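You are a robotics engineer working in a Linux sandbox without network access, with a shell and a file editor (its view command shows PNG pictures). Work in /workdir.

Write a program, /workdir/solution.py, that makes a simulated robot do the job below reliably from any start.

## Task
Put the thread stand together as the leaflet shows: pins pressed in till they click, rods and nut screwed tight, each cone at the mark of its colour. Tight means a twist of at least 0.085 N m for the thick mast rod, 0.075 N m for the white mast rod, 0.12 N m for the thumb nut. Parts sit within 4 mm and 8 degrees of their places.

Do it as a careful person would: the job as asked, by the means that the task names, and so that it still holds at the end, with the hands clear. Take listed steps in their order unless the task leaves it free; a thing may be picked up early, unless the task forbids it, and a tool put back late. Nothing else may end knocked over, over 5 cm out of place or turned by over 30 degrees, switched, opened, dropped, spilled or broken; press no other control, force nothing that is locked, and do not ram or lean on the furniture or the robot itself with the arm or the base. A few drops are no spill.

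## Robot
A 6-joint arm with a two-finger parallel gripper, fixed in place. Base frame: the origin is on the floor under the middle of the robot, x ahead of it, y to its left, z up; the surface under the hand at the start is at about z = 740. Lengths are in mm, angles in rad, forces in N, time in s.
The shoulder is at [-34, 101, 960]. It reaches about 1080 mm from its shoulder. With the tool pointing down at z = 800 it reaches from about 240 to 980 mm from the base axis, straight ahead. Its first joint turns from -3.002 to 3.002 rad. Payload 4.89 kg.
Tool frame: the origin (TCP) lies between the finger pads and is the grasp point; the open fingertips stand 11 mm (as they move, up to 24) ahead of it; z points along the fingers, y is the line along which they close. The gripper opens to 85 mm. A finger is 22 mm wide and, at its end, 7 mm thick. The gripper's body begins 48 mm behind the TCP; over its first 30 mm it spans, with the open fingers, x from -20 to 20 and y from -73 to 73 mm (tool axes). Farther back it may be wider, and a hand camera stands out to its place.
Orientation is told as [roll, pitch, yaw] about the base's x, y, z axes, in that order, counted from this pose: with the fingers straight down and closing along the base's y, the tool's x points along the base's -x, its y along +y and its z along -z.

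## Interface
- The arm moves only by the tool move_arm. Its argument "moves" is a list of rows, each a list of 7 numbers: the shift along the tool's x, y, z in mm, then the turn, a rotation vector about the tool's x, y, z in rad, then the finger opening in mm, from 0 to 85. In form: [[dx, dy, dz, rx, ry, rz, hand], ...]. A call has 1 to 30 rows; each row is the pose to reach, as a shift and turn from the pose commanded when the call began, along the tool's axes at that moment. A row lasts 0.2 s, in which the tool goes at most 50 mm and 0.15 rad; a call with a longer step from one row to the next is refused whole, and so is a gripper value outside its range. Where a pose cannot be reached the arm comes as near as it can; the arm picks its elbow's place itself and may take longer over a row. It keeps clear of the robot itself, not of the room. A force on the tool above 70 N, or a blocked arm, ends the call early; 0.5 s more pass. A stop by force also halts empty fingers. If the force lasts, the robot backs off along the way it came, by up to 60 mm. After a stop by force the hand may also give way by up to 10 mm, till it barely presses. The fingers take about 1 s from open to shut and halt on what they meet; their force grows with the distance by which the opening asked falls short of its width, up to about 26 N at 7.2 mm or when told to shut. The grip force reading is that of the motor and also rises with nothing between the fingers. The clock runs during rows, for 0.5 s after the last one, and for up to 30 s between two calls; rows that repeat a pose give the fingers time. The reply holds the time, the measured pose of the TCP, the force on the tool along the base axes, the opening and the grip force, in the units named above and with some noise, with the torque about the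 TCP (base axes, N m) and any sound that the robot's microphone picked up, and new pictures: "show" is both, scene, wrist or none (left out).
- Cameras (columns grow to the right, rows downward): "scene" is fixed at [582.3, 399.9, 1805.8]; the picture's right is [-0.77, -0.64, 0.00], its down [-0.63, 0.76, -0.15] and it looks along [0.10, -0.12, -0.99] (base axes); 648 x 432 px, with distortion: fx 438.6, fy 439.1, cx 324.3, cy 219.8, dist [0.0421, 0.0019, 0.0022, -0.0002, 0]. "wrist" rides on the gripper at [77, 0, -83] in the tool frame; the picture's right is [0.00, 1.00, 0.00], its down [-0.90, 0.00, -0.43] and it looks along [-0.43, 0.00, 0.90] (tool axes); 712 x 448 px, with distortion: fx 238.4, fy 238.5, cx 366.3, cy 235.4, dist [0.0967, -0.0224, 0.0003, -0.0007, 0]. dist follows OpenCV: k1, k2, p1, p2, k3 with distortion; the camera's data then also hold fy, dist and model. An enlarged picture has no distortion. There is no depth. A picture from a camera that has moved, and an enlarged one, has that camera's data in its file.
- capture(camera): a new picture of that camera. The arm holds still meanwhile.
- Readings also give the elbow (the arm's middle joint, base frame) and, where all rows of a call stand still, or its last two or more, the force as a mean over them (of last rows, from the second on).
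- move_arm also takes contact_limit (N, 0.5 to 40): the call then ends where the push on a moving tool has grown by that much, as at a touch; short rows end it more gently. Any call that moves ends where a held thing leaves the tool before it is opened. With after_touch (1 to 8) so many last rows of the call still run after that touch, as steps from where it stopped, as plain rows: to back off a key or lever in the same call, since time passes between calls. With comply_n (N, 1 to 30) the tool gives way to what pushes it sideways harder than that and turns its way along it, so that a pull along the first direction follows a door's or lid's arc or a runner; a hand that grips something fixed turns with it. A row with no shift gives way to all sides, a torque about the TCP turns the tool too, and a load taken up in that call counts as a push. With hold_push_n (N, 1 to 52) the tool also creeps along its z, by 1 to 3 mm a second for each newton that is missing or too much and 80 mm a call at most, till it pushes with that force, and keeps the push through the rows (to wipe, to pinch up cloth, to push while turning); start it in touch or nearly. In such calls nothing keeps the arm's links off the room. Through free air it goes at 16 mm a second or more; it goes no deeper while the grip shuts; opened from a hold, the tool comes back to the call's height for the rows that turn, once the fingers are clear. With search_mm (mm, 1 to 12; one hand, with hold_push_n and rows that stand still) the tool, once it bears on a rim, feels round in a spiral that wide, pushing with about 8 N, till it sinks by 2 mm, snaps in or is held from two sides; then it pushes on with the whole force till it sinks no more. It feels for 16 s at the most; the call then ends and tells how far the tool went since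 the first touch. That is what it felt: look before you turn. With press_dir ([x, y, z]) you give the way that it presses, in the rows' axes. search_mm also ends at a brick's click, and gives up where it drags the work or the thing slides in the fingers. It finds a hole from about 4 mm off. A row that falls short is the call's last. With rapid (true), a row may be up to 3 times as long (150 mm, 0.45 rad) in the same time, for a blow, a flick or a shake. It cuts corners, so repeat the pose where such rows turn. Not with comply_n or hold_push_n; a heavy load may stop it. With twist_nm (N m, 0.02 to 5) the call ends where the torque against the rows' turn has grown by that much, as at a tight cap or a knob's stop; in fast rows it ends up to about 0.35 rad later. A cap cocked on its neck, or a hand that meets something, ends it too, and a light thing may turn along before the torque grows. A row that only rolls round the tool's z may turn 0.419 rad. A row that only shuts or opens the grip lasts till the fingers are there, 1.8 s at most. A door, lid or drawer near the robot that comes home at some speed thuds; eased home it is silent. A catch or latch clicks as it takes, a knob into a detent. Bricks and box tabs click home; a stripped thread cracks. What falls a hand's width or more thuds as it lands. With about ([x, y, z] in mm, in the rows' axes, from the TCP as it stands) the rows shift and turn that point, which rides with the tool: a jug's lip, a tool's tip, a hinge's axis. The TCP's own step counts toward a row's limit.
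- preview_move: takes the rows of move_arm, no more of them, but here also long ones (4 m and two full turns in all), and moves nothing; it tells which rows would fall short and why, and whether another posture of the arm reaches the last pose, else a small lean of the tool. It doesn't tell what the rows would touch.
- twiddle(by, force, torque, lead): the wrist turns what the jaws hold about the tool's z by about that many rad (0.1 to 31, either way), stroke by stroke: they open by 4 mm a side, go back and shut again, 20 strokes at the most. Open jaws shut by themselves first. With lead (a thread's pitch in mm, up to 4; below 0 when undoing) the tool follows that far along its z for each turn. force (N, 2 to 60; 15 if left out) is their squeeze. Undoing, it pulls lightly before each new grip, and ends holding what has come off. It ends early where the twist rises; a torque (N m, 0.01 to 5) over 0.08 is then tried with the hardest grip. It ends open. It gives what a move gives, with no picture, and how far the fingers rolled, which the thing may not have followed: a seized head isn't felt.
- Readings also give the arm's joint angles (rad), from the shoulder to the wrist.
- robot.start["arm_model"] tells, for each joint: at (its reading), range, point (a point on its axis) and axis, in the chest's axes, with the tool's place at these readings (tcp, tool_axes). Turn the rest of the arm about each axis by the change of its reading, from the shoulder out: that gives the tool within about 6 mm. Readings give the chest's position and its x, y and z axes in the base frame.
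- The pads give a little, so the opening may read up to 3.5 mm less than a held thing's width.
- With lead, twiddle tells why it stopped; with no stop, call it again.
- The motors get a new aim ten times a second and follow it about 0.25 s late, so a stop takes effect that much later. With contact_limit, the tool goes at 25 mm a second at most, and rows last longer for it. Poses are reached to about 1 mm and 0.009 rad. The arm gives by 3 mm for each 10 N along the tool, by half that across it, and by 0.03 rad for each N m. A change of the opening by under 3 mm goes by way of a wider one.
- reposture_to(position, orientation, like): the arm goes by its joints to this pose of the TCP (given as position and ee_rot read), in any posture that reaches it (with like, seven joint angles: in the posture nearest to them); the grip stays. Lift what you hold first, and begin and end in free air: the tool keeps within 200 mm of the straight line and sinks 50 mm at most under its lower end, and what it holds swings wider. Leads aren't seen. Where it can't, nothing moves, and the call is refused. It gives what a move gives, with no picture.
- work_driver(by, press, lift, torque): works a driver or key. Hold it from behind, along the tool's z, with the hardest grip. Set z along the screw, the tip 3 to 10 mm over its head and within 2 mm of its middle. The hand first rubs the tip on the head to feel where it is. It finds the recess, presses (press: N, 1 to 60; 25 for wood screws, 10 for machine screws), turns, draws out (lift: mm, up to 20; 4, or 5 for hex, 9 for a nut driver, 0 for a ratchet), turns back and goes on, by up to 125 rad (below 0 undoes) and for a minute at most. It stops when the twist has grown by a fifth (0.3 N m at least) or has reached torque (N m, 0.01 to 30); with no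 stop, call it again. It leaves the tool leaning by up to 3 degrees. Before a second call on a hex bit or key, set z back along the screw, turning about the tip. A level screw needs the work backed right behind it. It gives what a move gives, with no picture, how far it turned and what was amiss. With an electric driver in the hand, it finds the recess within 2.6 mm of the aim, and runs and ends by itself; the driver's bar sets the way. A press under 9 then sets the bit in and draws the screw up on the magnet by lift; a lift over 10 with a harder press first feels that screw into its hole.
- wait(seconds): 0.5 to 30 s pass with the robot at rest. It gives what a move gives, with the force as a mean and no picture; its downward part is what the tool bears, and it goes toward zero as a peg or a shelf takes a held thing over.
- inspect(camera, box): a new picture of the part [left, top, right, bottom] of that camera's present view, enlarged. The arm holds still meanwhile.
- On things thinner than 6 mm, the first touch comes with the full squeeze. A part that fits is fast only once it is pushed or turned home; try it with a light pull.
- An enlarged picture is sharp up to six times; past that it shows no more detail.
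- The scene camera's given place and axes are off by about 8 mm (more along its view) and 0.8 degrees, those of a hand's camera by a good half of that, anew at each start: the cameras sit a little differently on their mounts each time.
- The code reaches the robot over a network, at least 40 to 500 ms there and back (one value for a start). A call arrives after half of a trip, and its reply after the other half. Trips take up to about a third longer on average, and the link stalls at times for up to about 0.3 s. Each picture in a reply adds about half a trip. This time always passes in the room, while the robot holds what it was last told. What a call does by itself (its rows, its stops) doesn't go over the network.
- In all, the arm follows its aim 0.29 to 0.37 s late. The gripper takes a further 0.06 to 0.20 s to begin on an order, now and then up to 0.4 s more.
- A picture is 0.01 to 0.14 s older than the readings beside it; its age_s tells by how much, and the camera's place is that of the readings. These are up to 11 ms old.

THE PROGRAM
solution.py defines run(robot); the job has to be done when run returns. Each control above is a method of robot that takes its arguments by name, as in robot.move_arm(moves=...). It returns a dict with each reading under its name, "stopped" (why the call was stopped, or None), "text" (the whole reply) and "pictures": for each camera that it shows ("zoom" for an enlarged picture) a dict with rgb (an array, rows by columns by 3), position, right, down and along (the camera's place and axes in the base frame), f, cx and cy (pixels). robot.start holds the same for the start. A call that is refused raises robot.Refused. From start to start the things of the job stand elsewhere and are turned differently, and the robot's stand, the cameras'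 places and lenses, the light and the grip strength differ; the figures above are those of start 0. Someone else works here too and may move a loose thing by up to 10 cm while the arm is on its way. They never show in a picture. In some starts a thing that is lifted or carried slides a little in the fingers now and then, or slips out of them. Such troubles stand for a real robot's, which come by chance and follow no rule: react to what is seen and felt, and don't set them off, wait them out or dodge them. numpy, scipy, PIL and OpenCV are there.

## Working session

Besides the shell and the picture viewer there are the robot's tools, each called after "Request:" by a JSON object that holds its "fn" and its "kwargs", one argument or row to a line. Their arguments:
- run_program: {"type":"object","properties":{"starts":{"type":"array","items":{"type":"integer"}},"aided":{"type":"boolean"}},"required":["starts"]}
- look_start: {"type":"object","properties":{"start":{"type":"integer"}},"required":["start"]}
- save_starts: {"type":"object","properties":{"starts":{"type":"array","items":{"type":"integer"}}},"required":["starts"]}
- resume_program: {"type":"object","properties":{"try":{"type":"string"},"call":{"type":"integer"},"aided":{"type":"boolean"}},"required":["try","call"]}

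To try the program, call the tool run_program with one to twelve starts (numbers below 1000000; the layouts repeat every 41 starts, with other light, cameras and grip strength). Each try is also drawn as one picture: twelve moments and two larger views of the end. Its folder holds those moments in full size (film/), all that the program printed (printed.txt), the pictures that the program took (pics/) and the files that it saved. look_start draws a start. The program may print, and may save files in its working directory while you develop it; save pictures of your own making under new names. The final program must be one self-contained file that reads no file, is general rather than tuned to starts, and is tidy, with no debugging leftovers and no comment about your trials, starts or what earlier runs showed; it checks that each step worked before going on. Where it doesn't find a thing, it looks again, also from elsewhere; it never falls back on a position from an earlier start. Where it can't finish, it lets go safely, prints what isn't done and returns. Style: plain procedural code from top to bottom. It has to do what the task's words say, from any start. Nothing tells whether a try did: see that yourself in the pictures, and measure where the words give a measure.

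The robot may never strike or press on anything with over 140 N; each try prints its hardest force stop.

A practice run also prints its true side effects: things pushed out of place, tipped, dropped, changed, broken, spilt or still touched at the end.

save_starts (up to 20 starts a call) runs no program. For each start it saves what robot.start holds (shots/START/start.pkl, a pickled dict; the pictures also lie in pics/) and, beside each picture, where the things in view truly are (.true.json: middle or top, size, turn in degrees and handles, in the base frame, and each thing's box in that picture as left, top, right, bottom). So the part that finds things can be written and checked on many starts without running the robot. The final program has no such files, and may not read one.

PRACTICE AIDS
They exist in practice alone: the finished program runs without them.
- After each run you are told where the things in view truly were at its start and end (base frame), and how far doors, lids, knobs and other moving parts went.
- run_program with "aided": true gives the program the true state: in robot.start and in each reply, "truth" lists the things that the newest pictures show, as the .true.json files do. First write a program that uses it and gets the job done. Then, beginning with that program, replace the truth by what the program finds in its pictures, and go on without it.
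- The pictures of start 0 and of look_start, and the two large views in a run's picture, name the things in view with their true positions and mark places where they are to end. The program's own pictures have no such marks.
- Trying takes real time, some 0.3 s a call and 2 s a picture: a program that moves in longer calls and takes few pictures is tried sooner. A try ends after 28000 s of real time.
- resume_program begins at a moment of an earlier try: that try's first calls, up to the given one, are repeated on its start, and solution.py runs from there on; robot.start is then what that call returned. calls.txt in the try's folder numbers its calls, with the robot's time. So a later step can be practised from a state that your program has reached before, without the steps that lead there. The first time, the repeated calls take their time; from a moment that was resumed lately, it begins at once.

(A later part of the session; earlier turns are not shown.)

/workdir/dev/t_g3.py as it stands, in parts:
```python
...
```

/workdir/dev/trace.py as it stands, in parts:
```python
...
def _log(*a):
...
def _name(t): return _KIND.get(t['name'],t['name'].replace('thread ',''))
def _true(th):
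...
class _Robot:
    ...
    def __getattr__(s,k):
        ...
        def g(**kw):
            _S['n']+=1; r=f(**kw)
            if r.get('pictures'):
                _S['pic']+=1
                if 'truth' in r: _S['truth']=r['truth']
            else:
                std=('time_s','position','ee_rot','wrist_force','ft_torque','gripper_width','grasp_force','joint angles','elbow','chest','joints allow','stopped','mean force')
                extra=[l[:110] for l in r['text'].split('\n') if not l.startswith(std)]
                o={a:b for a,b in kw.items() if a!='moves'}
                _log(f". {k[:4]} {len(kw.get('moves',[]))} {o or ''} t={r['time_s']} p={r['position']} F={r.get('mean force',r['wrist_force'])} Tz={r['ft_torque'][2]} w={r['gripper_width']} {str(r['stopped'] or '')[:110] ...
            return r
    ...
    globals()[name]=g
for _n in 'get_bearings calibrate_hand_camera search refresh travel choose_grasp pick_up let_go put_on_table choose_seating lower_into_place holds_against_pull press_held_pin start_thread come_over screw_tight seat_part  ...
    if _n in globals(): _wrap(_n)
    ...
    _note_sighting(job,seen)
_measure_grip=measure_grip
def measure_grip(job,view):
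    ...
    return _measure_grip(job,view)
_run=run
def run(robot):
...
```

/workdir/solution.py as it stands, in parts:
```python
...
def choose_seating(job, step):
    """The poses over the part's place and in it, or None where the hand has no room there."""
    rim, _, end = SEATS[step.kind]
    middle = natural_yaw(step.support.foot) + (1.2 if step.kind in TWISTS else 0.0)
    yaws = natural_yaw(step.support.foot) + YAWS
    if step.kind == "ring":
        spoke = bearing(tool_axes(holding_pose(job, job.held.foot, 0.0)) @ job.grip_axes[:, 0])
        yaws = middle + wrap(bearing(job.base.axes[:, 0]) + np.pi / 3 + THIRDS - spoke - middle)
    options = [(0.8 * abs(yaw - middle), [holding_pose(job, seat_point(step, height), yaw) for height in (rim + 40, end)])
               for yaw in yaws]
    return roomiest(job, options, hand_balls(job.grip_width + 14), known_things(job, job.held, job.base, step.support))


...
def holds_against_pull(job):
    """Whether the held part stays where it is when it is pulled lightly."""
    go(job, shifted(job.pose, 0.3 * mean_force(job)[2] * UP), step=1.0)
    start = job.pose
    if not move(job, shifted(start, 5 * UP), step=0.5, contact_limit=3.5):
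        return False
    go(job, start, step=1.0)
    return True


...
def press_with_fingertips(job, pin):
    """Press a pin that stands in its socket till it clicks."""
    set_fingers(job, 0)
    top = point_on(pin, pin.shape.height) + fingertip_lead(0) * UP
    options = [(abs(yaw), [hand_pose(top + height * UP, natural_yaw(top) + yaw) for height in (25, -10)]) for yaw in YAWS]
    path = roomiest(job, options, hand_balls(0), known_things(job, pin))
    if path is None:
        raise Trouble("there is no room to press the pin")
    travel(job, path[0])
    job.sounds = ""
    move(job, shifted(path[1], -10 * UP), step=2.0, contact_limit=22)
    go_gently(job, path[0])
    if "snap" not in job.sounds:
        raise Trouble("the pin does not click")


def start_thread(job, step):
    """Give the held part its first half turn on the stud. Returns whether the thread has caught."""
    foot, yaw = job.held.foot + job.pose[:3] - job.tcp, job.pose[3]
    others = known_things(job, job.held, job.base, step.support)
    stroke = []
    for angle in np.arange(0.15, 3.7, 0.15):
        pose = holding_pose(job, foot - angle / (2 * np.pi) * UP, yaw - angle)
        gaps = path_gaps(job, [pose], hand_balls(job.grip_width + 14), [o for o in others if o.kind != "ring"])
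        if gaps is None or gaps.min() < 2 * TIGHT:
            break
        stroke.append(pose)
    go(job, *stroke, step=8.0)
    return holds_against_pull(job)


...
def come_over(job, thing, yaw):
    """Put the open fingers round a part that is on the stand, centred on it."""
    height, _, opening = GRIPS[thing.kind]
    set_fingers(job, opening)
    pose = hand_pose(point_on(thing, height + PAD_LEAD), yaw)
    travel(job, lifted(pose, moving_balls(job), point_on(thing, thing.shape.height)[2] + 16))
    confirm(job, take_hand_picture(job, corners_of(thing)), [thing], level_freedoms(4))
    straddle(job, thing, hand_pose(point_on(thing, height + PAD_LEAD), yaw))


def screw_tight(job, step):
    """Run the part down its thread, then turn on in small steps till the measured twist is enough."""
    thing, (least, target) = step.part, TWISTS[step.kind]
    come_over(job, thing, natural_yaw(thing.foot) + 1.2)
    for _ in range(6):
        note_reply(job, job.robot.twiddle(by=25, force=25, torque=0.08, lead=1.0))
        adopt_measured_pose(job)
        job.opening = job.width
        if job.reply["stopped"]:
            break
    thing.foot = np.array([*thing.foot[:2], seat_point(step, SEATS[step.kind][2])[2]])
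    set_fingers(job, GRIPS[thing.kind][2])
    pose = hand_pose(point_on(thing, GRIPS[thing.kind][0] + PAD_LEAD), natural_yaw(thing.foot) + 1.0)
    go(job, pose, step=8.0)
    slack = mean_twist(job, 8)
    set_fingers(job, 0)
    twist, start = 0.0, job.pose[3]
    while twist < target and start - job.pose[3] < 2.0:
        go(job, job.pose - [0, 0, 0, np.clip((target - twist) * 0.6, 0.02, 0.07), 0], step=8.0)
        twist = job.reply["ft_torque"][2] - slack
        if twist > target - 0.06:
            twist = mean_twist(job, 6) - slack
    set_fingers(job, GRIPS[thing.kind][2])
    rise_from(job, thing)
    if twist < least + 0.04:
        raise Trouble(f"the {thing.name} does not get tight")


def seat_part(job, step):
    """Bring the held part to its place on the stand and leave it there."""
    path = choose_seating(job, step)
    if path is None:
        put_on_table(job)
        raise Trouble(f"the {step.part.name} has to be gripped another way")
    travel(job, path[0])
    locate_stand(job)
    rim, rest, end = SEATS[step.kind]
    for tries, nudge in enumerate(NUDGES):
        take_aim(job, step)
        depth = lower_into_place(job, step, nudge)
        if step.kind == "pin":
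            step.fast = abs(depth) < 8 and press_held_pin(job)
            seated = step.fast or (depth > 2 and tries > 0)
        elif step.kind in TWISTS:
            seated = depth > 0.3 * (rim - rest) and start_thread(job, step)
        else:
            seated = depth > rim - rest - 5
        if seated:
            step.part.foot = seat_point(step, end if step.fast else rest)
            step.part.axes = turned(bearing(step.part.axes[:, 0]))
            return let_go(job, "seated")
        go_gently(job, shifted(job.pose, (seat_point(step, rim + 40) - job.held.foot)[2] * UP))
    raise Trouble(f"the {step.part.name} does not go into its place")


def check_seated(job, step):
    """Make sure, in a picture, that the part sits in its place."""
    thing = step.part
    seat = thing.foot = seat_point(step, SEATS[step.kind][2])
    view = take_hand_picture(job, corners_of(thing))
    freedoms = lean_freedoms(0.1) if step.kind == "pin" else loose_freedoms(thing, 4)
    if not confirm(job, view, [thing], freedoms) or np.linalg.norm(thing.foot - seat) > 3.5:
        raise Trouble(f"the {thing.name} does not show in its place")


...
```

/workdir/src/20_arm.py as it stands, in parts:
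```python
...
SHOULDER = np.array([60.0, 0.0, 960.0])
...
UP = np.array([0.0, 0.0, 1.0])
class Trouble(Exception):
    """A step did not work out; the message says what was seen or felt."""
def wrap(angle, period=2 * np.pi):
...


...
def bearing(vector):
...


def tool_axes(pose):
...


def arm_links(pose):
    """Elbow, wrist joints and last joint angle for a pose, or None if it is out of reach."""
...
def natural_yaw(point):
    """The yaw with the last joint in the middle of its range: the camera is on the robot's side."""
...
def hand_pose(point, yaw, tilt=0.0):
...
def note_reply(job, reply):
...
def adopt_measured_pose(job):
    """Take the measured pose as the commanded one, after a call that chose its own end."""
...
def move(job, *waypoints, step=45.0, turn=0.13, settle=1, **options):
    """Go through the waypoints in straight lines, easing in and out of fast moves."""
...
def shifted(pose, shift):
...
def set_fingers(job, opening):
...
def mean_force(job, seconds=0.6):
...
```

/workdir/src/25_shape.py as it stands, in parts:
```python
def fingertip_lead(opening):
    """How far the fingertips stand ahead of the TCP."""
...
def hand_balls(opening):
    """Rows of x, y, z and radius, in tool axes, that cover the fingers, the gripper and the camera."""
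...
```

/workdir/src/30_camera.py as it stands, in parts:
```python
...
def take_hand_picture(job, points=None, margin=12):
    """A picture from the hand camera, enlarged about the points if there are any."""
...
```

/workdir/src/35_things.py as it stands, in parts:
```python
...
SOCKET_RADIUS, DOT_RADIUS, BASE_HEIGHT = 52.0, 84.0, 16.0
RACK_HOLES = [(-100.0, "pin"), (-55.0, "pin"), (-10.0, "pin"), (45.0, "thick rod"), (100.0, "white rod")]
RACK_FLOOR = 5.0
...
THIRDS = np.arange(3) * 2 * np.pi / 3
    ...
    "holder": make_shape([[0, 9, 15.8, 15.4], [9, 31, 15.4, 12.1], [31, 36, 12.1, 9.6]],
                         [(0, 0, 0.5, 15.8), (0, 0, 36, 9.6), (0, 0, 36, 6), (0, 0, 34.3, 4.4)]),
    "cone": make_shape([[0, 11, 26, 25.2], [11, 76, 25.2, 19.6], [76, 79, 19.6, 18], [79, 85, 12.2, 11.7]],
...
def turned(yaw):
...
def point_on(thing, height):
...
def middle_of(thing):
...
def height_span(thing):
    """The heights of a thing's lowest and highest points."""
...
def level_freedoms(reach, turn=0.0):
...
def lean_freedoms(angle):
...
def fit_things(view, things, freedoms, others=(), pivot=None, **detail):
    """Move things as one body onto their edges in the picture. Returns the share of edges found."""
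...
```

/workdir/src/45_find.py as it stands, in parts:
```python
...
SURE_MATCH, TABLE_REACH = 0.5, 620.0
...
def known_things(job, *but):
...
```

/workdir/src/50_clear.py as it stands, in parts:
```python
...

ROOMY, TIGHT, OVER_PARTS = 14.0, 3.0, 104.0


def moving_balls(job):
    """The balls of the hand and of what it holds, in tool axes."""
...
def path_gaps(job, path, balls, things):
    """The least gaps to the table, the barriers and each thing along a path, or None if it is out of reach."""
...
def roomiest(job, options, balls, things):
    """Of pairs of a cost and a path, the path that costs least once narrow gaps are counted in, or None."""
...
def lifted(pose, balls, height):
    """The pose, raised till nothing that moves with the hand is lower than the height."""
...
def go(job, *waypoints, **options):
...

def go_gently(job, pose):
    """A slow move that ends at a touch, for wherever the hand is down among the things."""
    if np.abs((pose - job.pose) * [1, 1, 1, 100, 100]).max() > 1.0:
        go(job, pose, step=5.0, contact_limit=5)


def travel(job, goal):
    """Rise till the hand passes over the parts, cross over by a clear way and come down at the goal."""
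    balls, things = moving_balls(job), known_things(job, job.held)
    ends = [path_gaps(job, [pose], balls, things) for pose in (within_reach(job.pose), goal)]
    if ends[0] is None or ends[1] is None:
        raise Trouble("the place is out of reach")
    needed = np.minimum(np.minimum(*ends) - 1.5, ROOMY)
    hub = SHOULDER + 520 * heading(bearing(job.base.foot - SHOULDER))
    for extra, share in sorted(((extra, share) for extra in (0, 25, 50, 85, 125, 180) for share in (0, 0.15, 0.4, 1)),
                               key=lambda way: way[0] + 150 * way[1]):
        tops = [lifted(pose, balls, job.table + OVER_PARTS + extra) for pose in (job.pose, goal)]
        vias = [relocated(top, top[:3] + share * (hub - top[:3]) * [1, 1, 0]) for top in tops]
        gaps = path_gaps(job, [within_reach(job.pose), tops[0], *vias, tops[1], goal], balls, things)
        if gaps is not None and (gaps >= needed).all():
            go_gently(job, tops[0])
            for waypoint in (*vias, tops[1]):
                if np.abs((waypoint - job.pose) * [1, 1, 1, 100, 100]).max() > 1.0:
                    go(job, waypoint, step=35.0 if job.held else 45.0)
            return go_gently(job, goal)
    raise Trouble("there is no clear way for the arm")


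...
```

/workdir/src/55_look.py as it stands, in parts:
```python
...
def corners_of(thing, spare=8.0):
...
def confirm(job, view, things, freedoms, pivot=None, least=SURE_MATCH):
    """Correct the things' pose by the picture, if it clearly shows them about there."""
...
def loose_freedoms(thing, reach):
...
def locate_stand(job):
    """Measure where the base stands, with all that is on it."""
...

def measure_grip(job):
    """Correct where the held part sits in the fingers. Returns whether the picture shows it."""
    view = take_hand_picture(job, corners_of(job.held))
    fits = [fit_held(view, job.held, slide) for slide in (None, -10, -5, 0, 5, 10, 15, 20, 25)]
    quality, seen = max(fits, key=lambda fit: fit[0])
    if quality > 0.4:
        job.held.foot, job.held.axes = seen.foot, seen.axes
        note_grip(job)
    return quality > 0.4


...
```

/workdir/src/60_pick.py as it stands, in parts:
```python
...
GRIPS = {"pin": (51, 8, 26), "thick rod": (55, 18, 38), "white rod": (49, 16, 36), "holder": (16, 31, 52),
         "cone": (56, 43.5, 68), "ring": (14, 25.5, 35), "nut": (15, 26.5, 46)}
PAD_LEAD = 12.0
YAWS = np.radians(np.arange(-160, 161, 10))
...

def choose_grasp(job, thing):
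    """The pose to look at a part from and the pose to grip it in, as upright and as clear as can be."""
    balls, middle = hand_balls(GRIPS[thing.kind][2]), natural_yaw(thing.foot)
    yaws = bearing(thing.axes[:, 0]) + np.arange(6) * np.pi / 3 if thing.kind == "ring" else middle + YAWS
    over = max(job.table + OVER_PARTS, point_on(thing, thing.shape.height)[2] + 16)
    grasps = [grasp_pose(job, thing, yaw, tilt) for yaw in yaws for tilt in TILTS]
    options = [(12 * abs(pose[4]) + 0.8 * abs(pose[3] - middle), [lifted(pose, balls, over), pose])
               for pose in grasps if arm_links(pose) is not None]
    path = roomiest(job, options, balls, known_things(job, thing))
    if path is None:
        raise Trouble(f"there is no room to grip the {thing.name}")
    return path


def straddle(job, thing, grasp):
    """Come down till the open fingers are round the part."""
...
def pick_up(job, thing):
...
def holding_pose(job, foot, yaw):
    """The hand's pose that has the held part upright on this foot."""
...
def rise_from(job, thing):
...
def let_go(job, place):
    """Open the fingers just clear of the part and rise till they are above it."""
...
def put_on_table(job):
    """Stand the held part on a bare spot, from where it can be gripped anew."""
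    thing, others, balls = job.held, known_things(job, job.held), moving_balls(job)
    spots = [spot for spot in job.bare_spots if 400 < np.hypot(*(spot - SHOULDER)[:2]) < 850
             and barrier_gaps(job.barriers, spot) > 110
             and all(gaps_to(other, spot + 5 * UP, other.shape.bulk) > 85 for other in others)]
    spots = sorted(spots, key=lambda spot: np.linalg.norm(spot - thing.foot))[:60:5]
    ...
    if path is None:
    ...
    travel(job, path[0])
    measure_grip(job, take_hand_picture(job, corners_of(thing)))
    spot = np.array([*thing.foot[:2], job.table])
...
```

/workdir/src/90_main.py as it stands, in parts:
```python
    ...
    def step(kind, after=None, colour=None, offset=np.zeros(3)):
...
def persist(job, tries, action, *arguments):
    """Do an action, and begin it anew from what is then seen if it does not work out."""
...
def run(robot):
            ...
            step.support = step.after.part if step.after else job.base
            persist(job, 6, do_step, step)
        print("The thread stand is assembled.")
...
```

```bash
cd /workdir && sed -i 's/\[(0, 0, 0.5, 15.8), (0, 0, 36, 9.6), (0, 0, 36, 6), (0, 0, 34.3, 4.4)\]/[(0, 0, 0.5, 15.65), (0, 0, 36, 9.45), (0, 0, 36, 5.9), (0, 0, 34.3, 4.35)]/' src/35_things.py && sed -i 's/quality > 0.4:/quality > 0.3:/; s/return quality > 0.4$/return quality > 0.3/' src/55_look.py && python3 dev/t_g3.py | grep holder
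python3 - <<'EOF'
p='/workdir/src/50_clear.py'; s=open(p).read()
s=s.replace("ROOMY, TIGHT, OVER_PARTS = 14.0, 3.0, 104.0","ROOMY, TIGHT, OVER_PARTS = 14.0, 3.0, 104.0\nROOM_TO_SLIDE = 8.0")
a=s.index('def go_gently'); b=s.index('def travel')
s=s[:a]+'''def is_at(job, pose):
    return np.abs((pose - job.pose) * [1, 1, 1, 100, 100]).max() <= 1.0


def go_gently(job, pose):
    """A slow move that ends at a touch, for wherever the hand is down among the things.
    A load that comes off feels like a touch too, so only a touch that bars the way ends it for good."""
    halts = 0
    while not is_at(job, pose):
        start = job.tcp
        if move(job, pose, step=5.0, contact_limit=6):
            halts += 1 if np.linalg.norm(job.tcp - start) < 3 else 0.4
        if halts >= 3:
            raise Trouble("the hand met something on its way")


'''+s[b:]
s=s.replace('''    needed = np.minimum(np.minimum(*ends) - 1.5, ROOMY)
''','''    spare = ROOM_TO_SLIDE if job.held else 0.0
    needed = np.minimum(np.minimum(*ends) - 1.5, ROOMY + spare)
''')
s=s.replace("job.table + OVER_PARTS + extra) for pose","job.table + OVER_PARTS + spare + extra) for pose")
s=s.replace('''                if np.abs((waypoint - job.pose) * [1, 1, 1, 100, 100]).max() > 1.0:
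''','''                if not is_at(job, waypoint):
''')
open(p,'w').write(s)

p='/workdir/src/60_pick.py'; s=open(p).read()
s=s.replace("measure_grip(job, take_hand_picture(job, corners_of(thing)))","measure_grip(job)")
s=s.replace('''    options = [(12 * abs(pose[4]) + 0.8 * abs(pose[3] - middle), [lifted(pose, balls, over), pose])
               for pose in grasps if arm_links(pose) is not None]''','''    options = [(grasp_cost(thing, pose), [lifted(pose, balls, over), pose])
               for pose in grasps if arm_links(pose) is not None]''')
s=s.replace('''def choose_grasp(''','''def grasp_cost(thing, pose):
    spoke_in_view = thing.kind == "ring" and np.cos(3 * (pose[3] - bearing(thing.axes[:, 0]))) < 0
    return 12 * abs(pose[4]) + 0.8 * abs(pose[3] - natural_yaw(thing.foot)) + 3 * spoke_in_view


def choose_grasp(''')
open(p,'w').write(s)
EOF
cat > src/70_fit.py <<'EOF'
# ---------------------------------------------------------------- fitting the parts

# Heights of a part's foot over the foot of its support: where they first meet, where it rests when
# lowered, and where it ends.
SEATS = {"thick rod": (28, 23, 16), "pin": (16, 13, 5), "holder": (70, 11, 11), "cone": (70, 11.5, 11.5),
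         "white rod": (97, 92.5, 85), "ring": (96, 76, 76), "nut": (96, 94, 88)}
# The least twist that counts as tight, and the twist aimed for.
TWISTS = {"thick rod": (0.085, 0.19), "white rod": (0.075, 0.18), "nut": (0.12, 0.25)}
# Where to feel for the hole, ahead of and beside the place seen.
NUDGES = 1.5 * np.array([(0, 0), (1, 0), (-1, 0), (0, 1), (0, -1), (0, 0), (2, 0), (-2, 0), (1, 1), (-1, -1),
                         (-1, 1), (1, -1), (3, 0), (-3, 0), (0, 0)])
ARM_GIVE = np.array([0.15, 0.15, 0.3])
HOVER = 50.0


def seat_point(step, height):
    return step.support.foot + step.support.axes @ [*step.offset[:2], height]


def spoke_error(job, ring):
    """How far the ring has to turn for its spokes to pass between the cones."""
    return wrap(bearing(job.base.axes[:, 0]) + np.pi / 3 - bearing(ring.axes[:, 0]), 2 * np.pi / 3)


def choose_seating(job, step):
    """The poses over the part's place and in it, or None where the hand has no room there."""
    rim, _, end = SEATS[step.kind]
    middle = natural_yaw(step.support.foot) + (1.2 if step.kind in TWISTS else 0.0)
    yaws = natural_yaw(step.support.foot) + YAWS
    if step.kind == "ring":
        yaws = middle + wrap(job.pose[3] + spoke_error(job, job.held) + THIRDS - middle)
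    options = [(0.8 * abs(yaw - middle),
                [holding_pose(job, seat_point(step, height), yaw) for height in (rim + HOVER, end)]) for yaw in yaws]
    return roomiest(job, options, hand_balls(job.grip_width + 14), known_things(job, job.held, job.base, step.support))


def locate_rim(job, step):
    """Where the held part's foot has to meet its support, as the hand camera sees it from here."""
    rim = SEATS[step.kind][0]
    if step.support is job.base:
        return seat_point(step, rim)
    support = copy(step.support)
    quality = fit_things(take_hand_picture(job, corners_of(support, 3)), [support],
                         level_freedoms(3.5)[:2] + lean_freedoms(0.015), known_things(job, step.support),
                         seat_point(step, rim), spacing=1.0)
    return point_on(support if quality > SURE_MATCH else step.support, rim)


def give_way(job, directions=(1, 1, 1)):
    """Take the load off the held part by yielding to the force on it."""
    shift = mean_force(job) * ARM_GIVE * directions
    if np.linalg.norm(shift) > 0.3:
        go(job, shifted(job.pose, shift), step=1.0)


def touch_down(job, point, yaw, reach):
    """Lower the held part's foot on a point, and at most so far past it. Returns how far past it is then."""
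    over = holding_pose(job, point + 4 * UP, yaw)
    if job.pose[2] < over[2] + 10:
        go(job, np.array([*job.pose[:2], max(over[2], job.pose[2] + 3), *job.pose[3:]]), step=4.0)
        over[2] = job.pose[2]
        go(job, over, step=4.0)
    elif move(job, over, step=5.0, contact_limit=4):
        return point[2] - job.held.foot[2]
    move(job, holding_pose(job, point - reach * UP, yaw), step=1.0, contact_limit=3)
    return point[2] - job.held.foot[2]


def slide_down(job, step):
    """Lower the held part along its support till it rests. Returns whether that is where it belongs."""
    rest = seat_point(step, SEATS[step.kind][1])[2]
    for _ in range(10):
        give_way(job, (1, 1, 0))
        start = job.tcp[2]
        if not move(job, shifted(job.pose, (rest - 1.5 - job.held.foot[2]) * UP), step=2.0, contact_limit=6):
            break
        if start - job.tcp[2] < 0.8 and job.held.foot[2] < rest + 4:
            break
    give_way(job)
    return job.held.foot[2] < rest + 8


def holds_against_pull(job):
    """Whether the held part stays where it is when it is pulled lightly."""
    give_way(job)
    start = job.pose
    for height in (1.5, 2.5, 3.5, 4.5):
        go(job, shifted(start, height * UP), step=1.0, settle=3)
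        if job.reply["mean force"][2] < -4.5:
            go(job, start, step=1.0)
            return True
    return False


def press_held_pin(job, step):
    """Press the pin in by the grip on it. Returns whether it holds."""
    give_way(job, (1, 1, 0))
    job.sounds = ""
    travel_left = job.held.foot[2] - seat_point(step, SEATS["pin"][2])[2]
    go(job, shifted(job.pose, -(travel_left + 5) * UP), step=0.8, settle=3)
    holds = holds_against_pull(job)
    step.fast = holds and "snap" in job.sounds
    return holds


def press_with_fingertips(job, step):
    """Press a pin that stands in its socket till it is home."""
    set_fingers(job, 0)
    home = seat_point(step, SEATS["pin"][2] + step.part.shape.height) + fingertip_lead(0) * UP
    options = [(abs(yaw), [hand_pose(home + height * UP, natural_yaw(home) + yaw) for height in (40, 0)]) for yaw in YAWS]
    path = roomiest(job, options, hand_balls(0), known_things(job, step.part))
    if path is None:
        raise Trouble("there is no room to press the pin")
    travel(job, path[0])
    move(job, shifted(path[1], -9 * UP), step=1.5, contact_limit=22)
    left = job.tcp[2] - home[2]
    go_gently(job, path[0])
    if abs(left) > 2:
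        raise Trouble("the pin does not go home")


def start_thread(job, step):
    """Give the held part its first half turn on the stud. Returns whether the thread has caught."""
    others = [thing for thing in known_things(job, job.held, job.base, step.support) if thing.kind != "ring"]
    for _ in range(4):
        give_way(job, (1, 1, 0))
        foot = job.pose[:3] + tool_axes(job.pose) @ job.grip_foot
        stroke = [holding_pose(job, foot - 0.3 * angle * UP, job.pose[3] - angle) for angle in (0.3, 0.6, 0.9)]
        gaps = path_gaps(job, [job.pose, *stroke], hand_balls(job.grip_width + 14), others)
        if gaps is None or gaps.min() < 2 * TIGHT:
            break
        go(job, *stroke, step=8.0)
    return holds_against_pull(job)


def feel_into_place(job, step):
    """Lower the held part where its place was seen, then round about, till it goes in. Returns whether it did."""
    rim, rest, _ = SEATS[step.kind]
    point = locate_rim(job, step)
    yaw = job.pose[3] + (spoke_error(job, job.held) if step.kind == "ring" else 0.0)
    finish = press_held_pin if step.kind == "pin" else start_thread if step.kind in TWISTS else slide_down
    lead_in = min(rim - rest, 12)
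    level = 0.0
    for nudge in NUDGES:
        depth = touch_down(job, point + turned(yaw) @ [*nudge, 0] - level * UP, yaw, lead_in + 5) + level
        if depth - level > 0.5 * lead_in and finish(job, step):
            return True
        level = min(level, depth)
    job.grip_foot += level * job.grip_axes[:, 2]
    return False


def seat_part(job, step):
    """Bring the held part to its place on the stand and leave it there."""
    thing = job.held
    rim, rest, end = SEATS[step.kind]
    for _ in range(3):
        path = choose_seating(job, step)
        if path is None or (step.kind in TWISTS and abs(path[0][4]) > 0.25):
            break
        travel(job, path[0])
        locate_stand(job)
        if measure_grip(job) and feel_into_place(job, step):
            thing.foot = seat_point(step, end if step.fast else rest)
            thing.axes = turned(bearing(thing.axes[:, 0]))
            return let_go(job, "seated")
        go_gently(job, shifted(job.pose, (seat_point(step, rim + HOVER) - thing.foot)[2] * UP))
    put_on_table(job)
    raise Trouble(f"the {thing.name} has to be gripped anew")


def mean_twist(job, readings):
    twists = []
    for _ in range(readings):
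        mean_force(job, 0.5)
        twists.append(job.reply["ft_torque"][2])
    return np.mean(twists)


def come_over(job, thing, yaw):
    """Put the open fingers round a part that is on the stand, centred on it."""
    height, _, opening = GRIPS[thing.kind]
    set_fingers(job, opening)
    pose = hand_pose(point_on(thing, height + PAD_LEAD), yaw)
    travel(job, lifted(pose, moving_balls(job), height_span(thing)[1] + 16))
    confirm(job, take_hand_picture(job, corners_of(thing)), [thing], level_freedoms(4))
    straddle(job, thing, hand_pose(point_on(thing, height + PAD_LEAD), yaw))


def screw_tight(job, step):
    """Run the part down its thread, then turn on in small steps till the measured twist is enough."""
    thing, (least, target) = step.part, TWISTS[step.kind]
    come_over(job, thing, natural_yaw(thing.foot) + 1.2)
    for _ in range(6):
        note_reply(job, job.robot.twiddle(by=25, force=25, torque=0.08, lead=1.0))
        adopt_measured_pose(job)
        job.opening = job.width
        if job.reply["stopped"]:
            break
    thing.foot = np.array([*thing.foot[:2], seat_point(step, SEATS[step.kind][2])[2]])
    set_fingers(job, GRIPS[thing.kind][2])
    pose = hand_pose(point_on(thing, GRIPS[thing.kind][0] + PAD_LEAD), natural_yaw(thing.foot) + 1.0)
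    go(job, pose, step=8.0)
    slack = mean_twist(job, 8)
    set_fingers(job, 0)
    twist, start = 0.0, job.pose[3]
    while twist < target and start - job.pose[3] < 2.0:
        go(job, job.pose - [0, 0, 0, np.clip((target - twist) * 0.6, 0.02, 0.07), 0], step=8.0)
        twist = job.reply["ft_torque"][2] - slack
        if twist > target - 0.06:
            twist = mean_twist(job, 6) - slack
    set_fingers(job, GRIPS[thing.kind][2])
    rise_from(job, thing)
    if twist < least + 0.04:
        raise Trouble(f"the {thing.name} does not get tight")


def check_seated(job, step):
    """Make sure, in a picture, that the part sits in its place."""
    thing = step.part
    seat = thing.foot = seat_point(step, SEATS[step.kind][2])
    view = take_hand_picture(job, corners_of(thing))
    freedoms = lean_freedoms(0.1) if step.kind == "pin" else loose_freedoms(thing, 4)
    if not confirm(job, view, [thing], freedoms) or np.linalg.norm(thing.foot - seat) > 3.5:
        raise Trouble(f"the {thing.name} does not show in its place")


def do_step(job, step):
    if step.part is None:
        choices = [thing for thing in job.things if thing.name == step.name and thing.place in ("loose", "unseen")]
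        step.part = min(choices, key=lambda thing: (thing.place == "unseen", np.linalg.norm(thing.foot - SHOULDER)))
    if step.part.place in ("loose", "unseen"):
        pick_up(job, step.part)
    if step.part.place == "held":
        seat_part(job, step)
    if not step.fast and step.kind == "pin":
        press_with_fingertips(job, step)
    elif not step.fast and step.kind in TWISTS:
        screw_tight(job, step)
    step.fast = True
    check_seated(job, step)
    step.part.place = "done"


EOF
python3 - <<'EOF'
p='/workdir/dev/trace.py'; s=open(p).read()
s=s.replace("lower_into_place holds","touch_down slide_down feel_into_place holds").replace(" take_aim "," ")
a=s.index('_measure_grip=measure_grip'); b=s.index('_run=run')
s=s[:a]+'''_measure_grip,_fit_held,_locate_rim=measure_grip,fit_held,locate_rim
def fit_held(view,thing,slide):
    r=_fit_held(view,thing,slide)
    if slide is None: _S['view']=view; _S['fits']=[]
    _S['fits'].append(round(r[0],2)); return r
def measure_grip(job):
    th=job.held; before=copy(th); ok=_measure_grip(job); view=_S['view']
    c=sorted([t for t in _S['truth'] or [] if _name(t)==th.name],key=lambda t:np.linalg.norm(np.array(t['centre'])-middle_of(th)))
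    _log('INHAND' if ok else 'INHAND-UNSEEN','pic',_S['pic'],th.name,'q0',_S['fits'][0],'q',max(_S['fits']),'moved',(middle_of(th)-middle_of(before))@job.axes,'lean %.1f'%np.degrees(np.arccos(min(1,th.axes[2,2]))),
         *(('true-est',(np.array(c[0]['centre'])-middle_of(th))@job.axes,'tilt',c[0]['tilt']) if c else ()))
    _pickle.dump(dict(pic=view.given,whole={'f':view.native_focal},mount=job.mount,hand=view.hand,thing=vars(before),truth=c[:1],others=[vars(t) for t in known_things(job,th)]),open(f"grip{_S['pic']:03d}.pkl",'wb'))
    return ok
def locate_rim(job,step):
    p=_locate_rim(job,step)
    if step.support is not job.base: _log('RIM pic',_S['pic'],f"q={_S['q']:.2f}",'seen-model',p-seat_point(step,SEATS[step.kind][0]),'model',_true(step.support))
    return p
'''+s[b:]
open(p,'w').write(s)
p='/workdir/src/90_main.py'; s=open(p).read()
s=s.replace("persist(job, 6, do_step, step)","persist(job, 4, do_step, step)")
open(p,'w').write(s)
EOF
./build.sh dev/trace.py
```

```text
('holder', 0) 0.93(-0.1,0.6,1) 0.89(1.6,-2.3,-1) 0.86(1.1,-1.2,0) 0.82(-0.0,-0.3,0) 0.83(1.9,-2.4,-1) 0.82(0.5,-0.8,0) 0.82(-0.7,-0.8,0) 0.82(2.1,-3.0,-1) 0.85(-0.4,-0.4,1) 0.86(1.2,-2.5,-1) 0.89(1.4,-1.6,0) 0.86(0.5,-0.5,1)
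('holder', 1) 0.82(0.5,-0.2,0) 0.87(0.3,-0.5,0) 0.79(0.7,-0.5,1) 0.76(0.2,-0.6,-0) 0.78(0.2,-0.1,1) 0.80(0.1,-0.3,1) 0.82(-0.9,-0.5,0) 0.78(0.4,-0.7,0) 0.82(-0.5,-0.3,1) 0.83(-0.3,-0.4,1) 0.76(0.4,-0.2,1) 0.81(0.7,-0.8,0)
1643 solution.py
```

Request:
{"fn": "run_program", "kwargs": {
  "starts": [2,4,5,6],
  "aided": true
}}

```text
start 2: the program ran to its end; ended at 1823 s after 774 calls; force stops 0; side effects: none; picture: runs/019_start2/film.png
truly, at the start (base frame, mm): thread stand base middle [318.0, 638.0, 754.0], turned -66.0 degrees; cone holder middle [183.0, 463.0, 758.0], turned -93.0 degrees; red thread cone middle [284.0, 981.0, 782.0], turned -65.0 degrees; cone holder middle [91.0, 709.0, 758.0], turned 18.0 degrees; green thread cone middle [236.0, 878.0, 782.0], turned -3.0 degrees; cone holder middle [93.0, 568.0, 758.0], turned -110.0 degrees; blue thread cone middle [108.0, 820.0, 782.0], turned -4.0 degrees; thread guide ring middle [287.0, 305.0, 746.0], turned 114.0 degrees; spool pin middle [353.0, 473.0, 780.0], turned -54.0 degrees; spool pin middle [389.0, 500.0, 780.0], turned -54.0 degrees; spool pin middle [426.0, 526.0, 780.0], turned -54.0 degrees; thick mast rod middle [470.0, 559.0, 793.0], turned -54.0 degrees; white mast rod middle [515.0, 591.0, 793.0], turned -54.0 degrees; thumb nut middle [610.0, 454.0, 748.0], turned -146.0 degrees; pin block middle [434.0, 532.0, 750.0], turned -54.0 degrees
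truly, at the end (base frame, mm): thread stand base middle [318.0, 639.0, 754.0], turned -66.0 degrees; red thread cone middle [274.0, 669.0, 798.0], turned -153.0 degrees; green thread cone middle [312.0, 588.0, 798.0], turned -19.0 degrees; blue thread cone middle [364.0, 660.0, 798.0], turned -27.0 degrees; thread guide ring middle [317.0, 638.0, 923.0], turned -157.0 degrees; thick mast rod middle [318.0, 639.0, 805.0], turned 29.0 degrees; white mast rod middle [318.0, 639.0, 890.0], turned 5.0 degrees; thumb nut middle [318.0, 639.0, 937.0], turned 83.0 degrees; pin block middle [434.0, 532.0, 750.0], turned -54.0 degrees; pink kit box right front ear middle [505.0, 230.0, 741.0], turned to -0.0 degrees (shut 90.0, open 0.0)
truly, parts that move: pink kit box right side turns from 90 (shut) to 0 (open) degrees: -0 at the start, -0 to -0 on the way, -0 at the end; pink kit box right front ear turns from 90 (shut) to 0 (open) degrees: -0 at the start, -0 to -0 on the way, -0 at the end; pink kit box inner wall turns from 90 (shut) to 0 (open) degrees: 0 at the start, 0 to 0 on the way, 0 at the end; pink kit box wall top turns from 90 (shut) to 0 (open) degrees: -0 at the start, -0 to -0 on the way, -0 at the end; pink kit box left front ear turns from 90 (shut) to 0 (open) degrees: -0 at the start, -0 to -0 on the way, -0 at the end
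Trying again: the holder is not where it was seen.
The thread stand is assembled.

start 4: the program ran to its end; ended at 1920 s after 974 calls; force stops 0; side effects: none; picture: runs/019_start4/film.png
truly, at the start (base frame, mm): thread stand base middle [678.0, 369.0, 754.0], turned -99.0 degrees; cone holder middle [565.0, 535.0, 758.0], turned -44.0 degrees; red thread cone middle [696.0, 636.0, 782.0], turned 123.0 degrees; cone holder middle [591.0, 641.0, 758.0], turned 88.0 degrees; green thread cone middle [755.0, 547.0, 782.0], turned -100.0 degrees; cone holder middle [876.0, 575.0, 758.0], turned 68.0 degrees; blue thread cone middle [465.0, 523.0, 782.0], turned -108.0 degrees; thread guide ring middle [472.0, 173.0, 746.0], turned -148.0 degrees; spool pin middle [615.0, 218.0, 780.0], turned -105.0 degrees; spool pin middle [658.0, 206.0, 780.0], turned -105.0 degrees; spool pin middle [702.0, 194.0, 780.0], turned -105.0 degrees; thick mast rod middle [755.0, 180.0, 793.0], turned -105.0 degrees; white mast rod middle [808.0, 165.0, 793.0], turned -105.0 degrees; thumb nut middle [662.0, 96.0, 748.0], turned -98.0 degrees; pink kit box inner wall middle [626.0, -18.0, 741.0], turned to 0.0 degrees (shut 90.0, open 0.0); pink kit box right front ear middle [520.0, -53.0, 741.0], turned to -0.0 degrees (shut 90.0, open 0.0)
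truly, at the end (base frame, mm): thread stand base middle [682.0, 366.0, 754.0], turned -100.0 degrees; cone holder middle [664.0, 415.0, 774.0], turned -107.0 degrees; red thread cone middle [665.0, 415.0, 798.0], turned 159.0 degrees; cone holder middle [649.0, 327.0, 774.0], turned 66.0 degrees; green thread cone middle [650.0, 327.0, 798.0], turned -112.0 degrees; cone holder middle [733.0, 356.0, 774.0], turned 146.0 degrees; blue thread cone middle [733.0, 355.0, 798.0], turned -139.0 degrees; thread guide ring middle [682.0, 366.0, 923.0], turned -70.0 degrees; thick mast rod middle [682.0, 366.0, 805.0], turned -20.0 degrees; white mast rod middle [682.0, 366.0, 890.0], turned -20.0 degrees; thumb nut middle [682.0, 366.0, 937.0], turned -90.0 degrees; pin block middle [711.0, 191.0, 750.0], turned -105.0 degrees; pink kit box right front ear middle [520.0, -53.0, 741.0], turned to -0.0 degrees (shut 90.0, open 0.0); pink kit box inner wall middle [626.0, -18.0, 741.0], turned to 0.0 degrees (shut 90.0, open 0.0); pink kit box wall top middle [622.0, -44.0, 741.0], turned to -0.0 degrees (shut 90.0, open 0.0)
truly, parts that move: pink kit box inner wall turns from 90 (shut) to 0 (open) degrees: 0 at the start, 0 to 0 on the way, 0 at the end; pink kit box right front ear turns from 90 (shut) to 0 (open) degrees: -0 at the start, -0 to -0 on the way, -0 at the end; pink kit box right side turns from 90 (shut) to 0 (open) degrees: -0 at the start, -0 to -0 on the way, -0 at the end; pink kit box wall top turns from 90 (shut) to 0 (open) degrees: -0 at the start, -0 to -0 on the way, -0 at the end; pink kit box front wall turns from 90 (shut) to 0 (open) degrees: -0 at the start, -0 to -0 on the way, -0 at the end; pink kit box left front ear turns from 90 (shut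) to 0 (open) degrees: -0 at the start, -0 to -0 on the way, -0 at the end
Trying again: the ring slipped out of the fingers.
Trying again: the arm stopped: stopped in row 1: the held thing left the tool; the commanded pose is now the measured one.
The thread stand is assembled.

start 5: the program ran to its end; ended at 1593 s after 700 calls; force stops 0; side effects: none; picture: runs/019_start5/film.png
truly, at the start (base frame, mm): thread stand base middle [717.0, 283.0, 754.0], turned -121.0 degrees; cone holder middle [478.0, 380.0, 758.0], turned 20.0 degrees; red thread cone middle [841.0, 527.0, 782.0], turned 55.0 degrees; cone holder middle [964.0, 440.0, 758.0], turned 76.0 degrees; green thread cone middle [841.0, 416.0, 782.0], turned -28.0 degrees; cone holder middle [952.0, 511.0, 758.0], turned -150.0 degrees; blue thread cone middle [709.0, 551.0, 782.0], turned 165.0 degrees; thread guide ring middle [514.0, 54.0, 746.0], turned -115.0 degrees; spool pin middle [546.0, 143.0, 780.0], turned -105.0 degrees; spool pin middle [590.0, 131.0, 780.0], turned -105.0 degrees; spool pin middle [633.0, 119.0, 780.0], turned -105.0 degrees; thick mast rod middle [686.0, 105.0, 793.0], turned -105.0 degrees; white mast rod middle [739.0, 90.0, 793.0], turned -105.0 degrees; thumb nut middle [806.0, 31.0, 748.0], turned -73.0 degrees; pin block middle [643.0, 117.0, 750.0], turned -105.0 degrees
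truly, at the end (base frame, mm): thread stand base middle [718.0, 283.0, 754.0], turned -122.0 degrees; red thread cone middle [720.0, 334.0, 798.0], turned 95.0 degrees; green thread cone middle [671.0, 258.0, 798.0], turned -37.0 degrees; blue thread cone middle [763.0, 255.0, 798.0], turned 133.0 degrees; thread guide ring middle [717.0, 282.0, 923.0], turned -91.0 degrees; spool pin middle [719.0, 334.0, 780.0], turned -54.0 degrees; thick mast rod middle [718.0, 283.0, 805.0], turned -21.0 degrees; white mast rod middle [718.0, 283.0, 890.0], turned -20.0 degrees; thumb nut middle [718.0, 283.0, 937.0], turned 127.0 degrees; pin block middle [643.0, 116.0, 750.0], turned -105.0 degrees
truly, parts that move: pink kit box inner wall turns from 90 (shut) to 0 (open) degrees: 0 at the start, 0 to 0 on the way, 0 at the end; pink kit box right front ear turns from 90 (shut) to 0 (open) degrees: -0 at the start, -0 to -0 on the way, -0 at the end
The thread stand is assembled.

start 6: the program ran to its end; ended at 1528 s after 730 calls; force stops 0; side effects: none; picture: runs/019_start6/film.png
truly, at the start (base frame, mm): thread stand base middle [188.0, -456.0, 754.0], turned 46.0 degrees; cone holder middle [481.0, -681.0, 758.0], turned 165.0 degrees; red thread cone middle [383.0, -767.0, 782.0], turned -87.0 degrees; cone holder middle [451.0, -832.0, 758.0], turned -41.0 degrees; green thread cone middle [256.0, -772.0, 782.0], turned 144.0 degrees; cone holder middle [302.0, -634.0, 758.0], turned -29.0 degrees; blue thread cone middle [492.0, -550.0, 782.0], turned 126.0 degrees; thread guide ring middle [-23.0, -562.0, 746.0], turned -50.0 degrees; spool pin middle [106.0, -665.0, 780.0], turned 146.0 degrees; spool pin middle [80.0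, -702.0, 780.0], turned 146.0 degrees; spool pin middle [55.0, -740.0, 780.0], turned 146.0 degrees; thick mast rod middle [24.0, -785.0, 793.0], turned 146.0 degrees; white mast rod middle [-6.0, -831.0, 793.0], turned 146.0 degrees; thumb nut middle [-67.0, -743.0, 748.0], turned -113.0 degrees; pin block middle [50.0, -748.0, 750.0], turned 146.0 degrees
truly, at the end (base frame, mm): thread stand base middle [188.0, -456.0, 754.0], turned 46.0 degrees; cone holder middle [481.0, -681.0, 758.0], turned 165.0 degrees; red thread cone middle [383.0, -767.0, 782.0], turned -87.0 degrees; cone holder middle [451.0, -832.0, 758.0], turned -41.0 degrees; green thread cone middle [256.0, -772.0, 782.0], turned 144.0 degrees; cone holder middle [302.0, -634.0, 758.0], turned -29.0 degrees; blue thread cone middle [492.0, -550.0, 782.0], turned 126.0 degrees; thread guide ring middle [-23.0, -562.0, 746.0], turned -50.0 degrees; spool pin middle [176.0, -506.0, 780.0], turned 156.0 degrees; spool pin middle [238.0, -441.0, 780.0], turned 127.0 degrees; spool pin middle [344.0, -351.0, 744.0], turned -158.0 degrees; thick mast rod middle [188.0, -456.0, 805.0], turned -132.0 degrees; white mast rod middle [-7.0, -831.0, 793.0], turned 146.0 degrees; thumb nut middle [-67.0, -743.0, 748.0], turned -113.0 degrees
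truly, parts that move: pink kit box inner wall turns from 90 (shut) to 0 (open) degrees: 0 at the start, 0 to 0 on the way, 0 at the end; pink kit box right front ear turns from 90 (shut) to 0 (open) degrees: -0 at the start, -0 to -0 on the way, -0 at the end
Trying again: the pin has to be gripped anew.
Trying again: the fingers did not shut on the pin.
Trying again: the fingers did not shut on the pin.
Stopped: the fingers did not shut on the pin. Not done: pin, holder, holder, holder, red cone, green cone, blue cone, white rod, ring, nut.
```

```bash
cd /workdir && cat > summ.py <<'EOF'
"""summ.py RUN [startS] [-a]: one line for each step that was not plain"""
import sys,glob,re
pat=f"runs/{sys.argv[1]}_"+(sys.argv[2] if len(sys.argv)>2 and sys.argv[2][0]=='s' else '*')
def num(s): return [float(x) for x in re.findall(r'-?\d+\.?\d*',s)]
for d in sorted(glob.glob(pat),key=lambda x:int(x.split('start')[1])):
    print('==',d[5:]); cur=None; out=[]
    for l in open(d+'/trace.txt'):
        m=re.match(r'\[(\d+)\] +(.*)',l)
        if not m: out.append(['TB '+l.rstrip()[:150],True]); continue
        n,t=m.groups()
        if t.startswith('> do_step'): cur=[f"{n} {t[10:]}:",False]; out.append(cur); touches=0
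        if cur is None:
            if t.startswith('!'): out.append([f"{n} {t[:100]}",True])
            continue
        if t.startswith('< touch_down'): cur[0]+=f" {num(t)[0]:.1f}"; touches+=1; cur[1]|=touches>2
        elif t.startswith('INHAND'):
            mv=num(t.split('moved')[1].split('lean')[0]); e=num(t.split('true-est')[1]) if 'true-est' in t else None
            if 'UNSEEN' in t or max(map(abs,mv))>2.5 or (e and max(map(abs,e[:3]))>2):
                cur[0]+=f" [{'UNSEEN ' if 'UNSEEN' in t else ''}p{t.split()[2]} mv{mv[0]},{mv[2]} lean{num(t.split('lean')[1])[0]}"+(f" err{e[0]},{e[2]} tilt{e[3]:.0f}]" if e else ']'); cur[1]=True
        elif t.startswith('RIM') and num(t.split('q=')[1])[0]<0.5: cur[0]+=f" rimq{num(t.split('q=')[1])[0]}"; cur[1]=True
        elif re.match(r'< (start_thread|press_held_pin|slide_down) False',t): cur[0]+='F'; cur[1]=True
        elif t.startswith('> press_with'): cur[0]+=' tips'; cur[1]=True
        elif t.startswith('> search'): cur[0]+=' search'; cur[1]=True
        elif t.startswith('> put_on'): cur[0]+=f' putdown@{n}'; cur[1]=True
        elif t.startswith('! do_step'): cur[0]+=f" !{n} {t[10:70]}"; cur[1]=True
        elif t.startswith('DROP') or t.startswith('NOTE'): cur[0]+=' '+t[:170]; cur[1]=True
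        elif t.startswith('< mean_twist') and '-t' in sys.argv: cur[0]+=f" T{num(t)[0]:.2f}"; cur[1]=True
    for s,odd in out:
        if odd or '-a' in sys.argv: print('  ',s[:420])
EOF
python3 summ.py 019 -t
```

```text
== 019_start2
   19 thick rod: 2.0 5.6 T-0.00 T0.06 T0.15 T0.09 T0.26
   133 pin: [p30 mv0.6,10.2 lean2.9 err-0.3,5.3 tilt0] -1.5 -3.2 -0.2 2.7
   198 holder: !206 the holder is not where it was seen
   206 holder: search 17.0
   306 green cone: rimq0.0 17.0
   327 blue cone: rimq0.0 18.2
   351 white rod: 1.3 1.5 1.1 1.4 2.1 2.0 -0.3 0.0 2.4F 1.1 5.5 T0.01 T0.19 T0.16 T0.15 T0.17 T0.10 T0.08 T0.05 T0.17 T0.22
   545 nut: [p99 mv-2.6,3.1 lean1.4 err2.7,-3.0 tilt1] 3.2 T0.01 T0.07 T0.10 T0.10 T0.11 T0.14 T0.14 T0.15 T0.15 T0.14 T0.15 T0.10 T0.15 T0.17 T0.16 T0.19 T0.21 T0.21 T0.23 T0.19 T0.25 T0.22 T0.21 T0.26
== 019_start4
   22 thick rod: 5.6 T-0.01 T0.10 T0.08 T0.14 T0.04 T0.10 T0.17 T0.13 T0.20
   158 pin: 1.6F 8.4 tips
   205 pin: -22.2 -2.6 -3.3 0.2 -0.1 0.3 3.7F 7.4F 7.3F 8.1F 7.6 tips
   390 red cone: rimq0.0 16.7
   412 green cone: rimq0.0 15.6
   436 blue cone: rimq0.0 17.1
   458 white rod: 5.4 T-0.01 T0.08 T0.11 T0.11 T0.09 T0.09 T0.12 T0.13 T0.21
   568 ring: DROP the ring slipped out of the fingers tcp [476.6 170.  878.9] base [680.5 368.  739.7] {('thread guide ring', 468.0, 175.0, 746.0, 0)} !581 the ring slipped out of the fingers
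   581 ring: search !582 the arm stopped: stopped in row 1: the held thing left the t
   582 ring: search 16.6
   608 nut: [p101 mv-3.2,3.6 lean2.5 err2.5,-3.9 tilt1] 2.8F 6.0 T0.00 T0.06 T0.07 T0.11 T0.13 T0.14 T0.13 T0.17 T0.17 T0.18 T0.19 T0.20 T0.21 T0.20 T0.18 T0.20 T0.21 T0.22 T0.21 T0.21 T0.22 T0.23 T0.22 T0.24 T0.22 T0.22 T0.23 T0.23 T0.23 T0.21 T0.23 T0.21 T0.23 T0.22 T0.22 T0.22 T0.22 T0.21 T0.20 T0.20 T0.19
== 019_start5
   22 thick rod: 5.9 T0.01 T0.07 T0.13 T0.07 T0.19 T0.22
   134 pin: [p30 mv-2.7,4.1 lean1.0 err3.1,-3.0 tilt0] 5.7F 6.5 tips
   253 holder: rimq0.0 17.3
   305 green cone: rimq0.0 16.6
   327 blue cone: rimq0.0 16.8
   351 white rod: 5.4 T0.01 T0.03 T0.23
   443 nut: [p94 mv-2.8,3.4 lean1.8 err2.3,-3.4 tilt0] 3.8 T-0.01 T0.08 T0.08 T0.10 T0.12 T0.13 T0.13 T0.16 T0.18 T0.17 T0.17 T0.18 T0.20 T0.18 T0.22 T0.20 T0.22 T0.21 T0.23 T0.23 T0.21 T0.23 T0.23 T0.22 T0.23 T0.23 T0.24 T0.22 T0.24
== 019_start6
   23 thick rod: 5.7 T-0.01 T0.11 T0.14 T0.10 T0.09 T0.11 T0.09 T0.21
   177 pin: [p35 mv-2.6,4.2 lean1.5 err2.7,-4.0 tilt0] 4.0F 5.2F 5.4F 5.4F 5.5F 5.6F 5.5F 5.9F 6.1F 6.4F 6.9F 7.6F 8.4F 8.0F 7.5F [p37 mv-9.1,-4.6 lean3.9 err13.4,-3.7 tilt31] 8.1F 7.5F 7.3F 7.9F 7.8F 7.6F 8.2F 8.3F 8.2F 8.5F 8.1F 7.7F 8.1F 8.0F 7.9F [p39 mv-0.5,-0.0 lean0.4 err14.9,-4.0 tilt49] 7.9F 7.9F 8.1F 7.8F 8.1F 7.6F 7.8F 7.6F 8.0F 7.9F 8.1F 8.4F 7.6F 8.3F 7.7F putdown@695 [p40 mv2.3,0.1 lean1.3 err13.1,-1.7 til
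   703 pin: !712 the fingers did not shut on the pin
   712 pin: !720 the fingers did not shut on the pin
   720 pin: !728 the fingers did not shut on the pin
```

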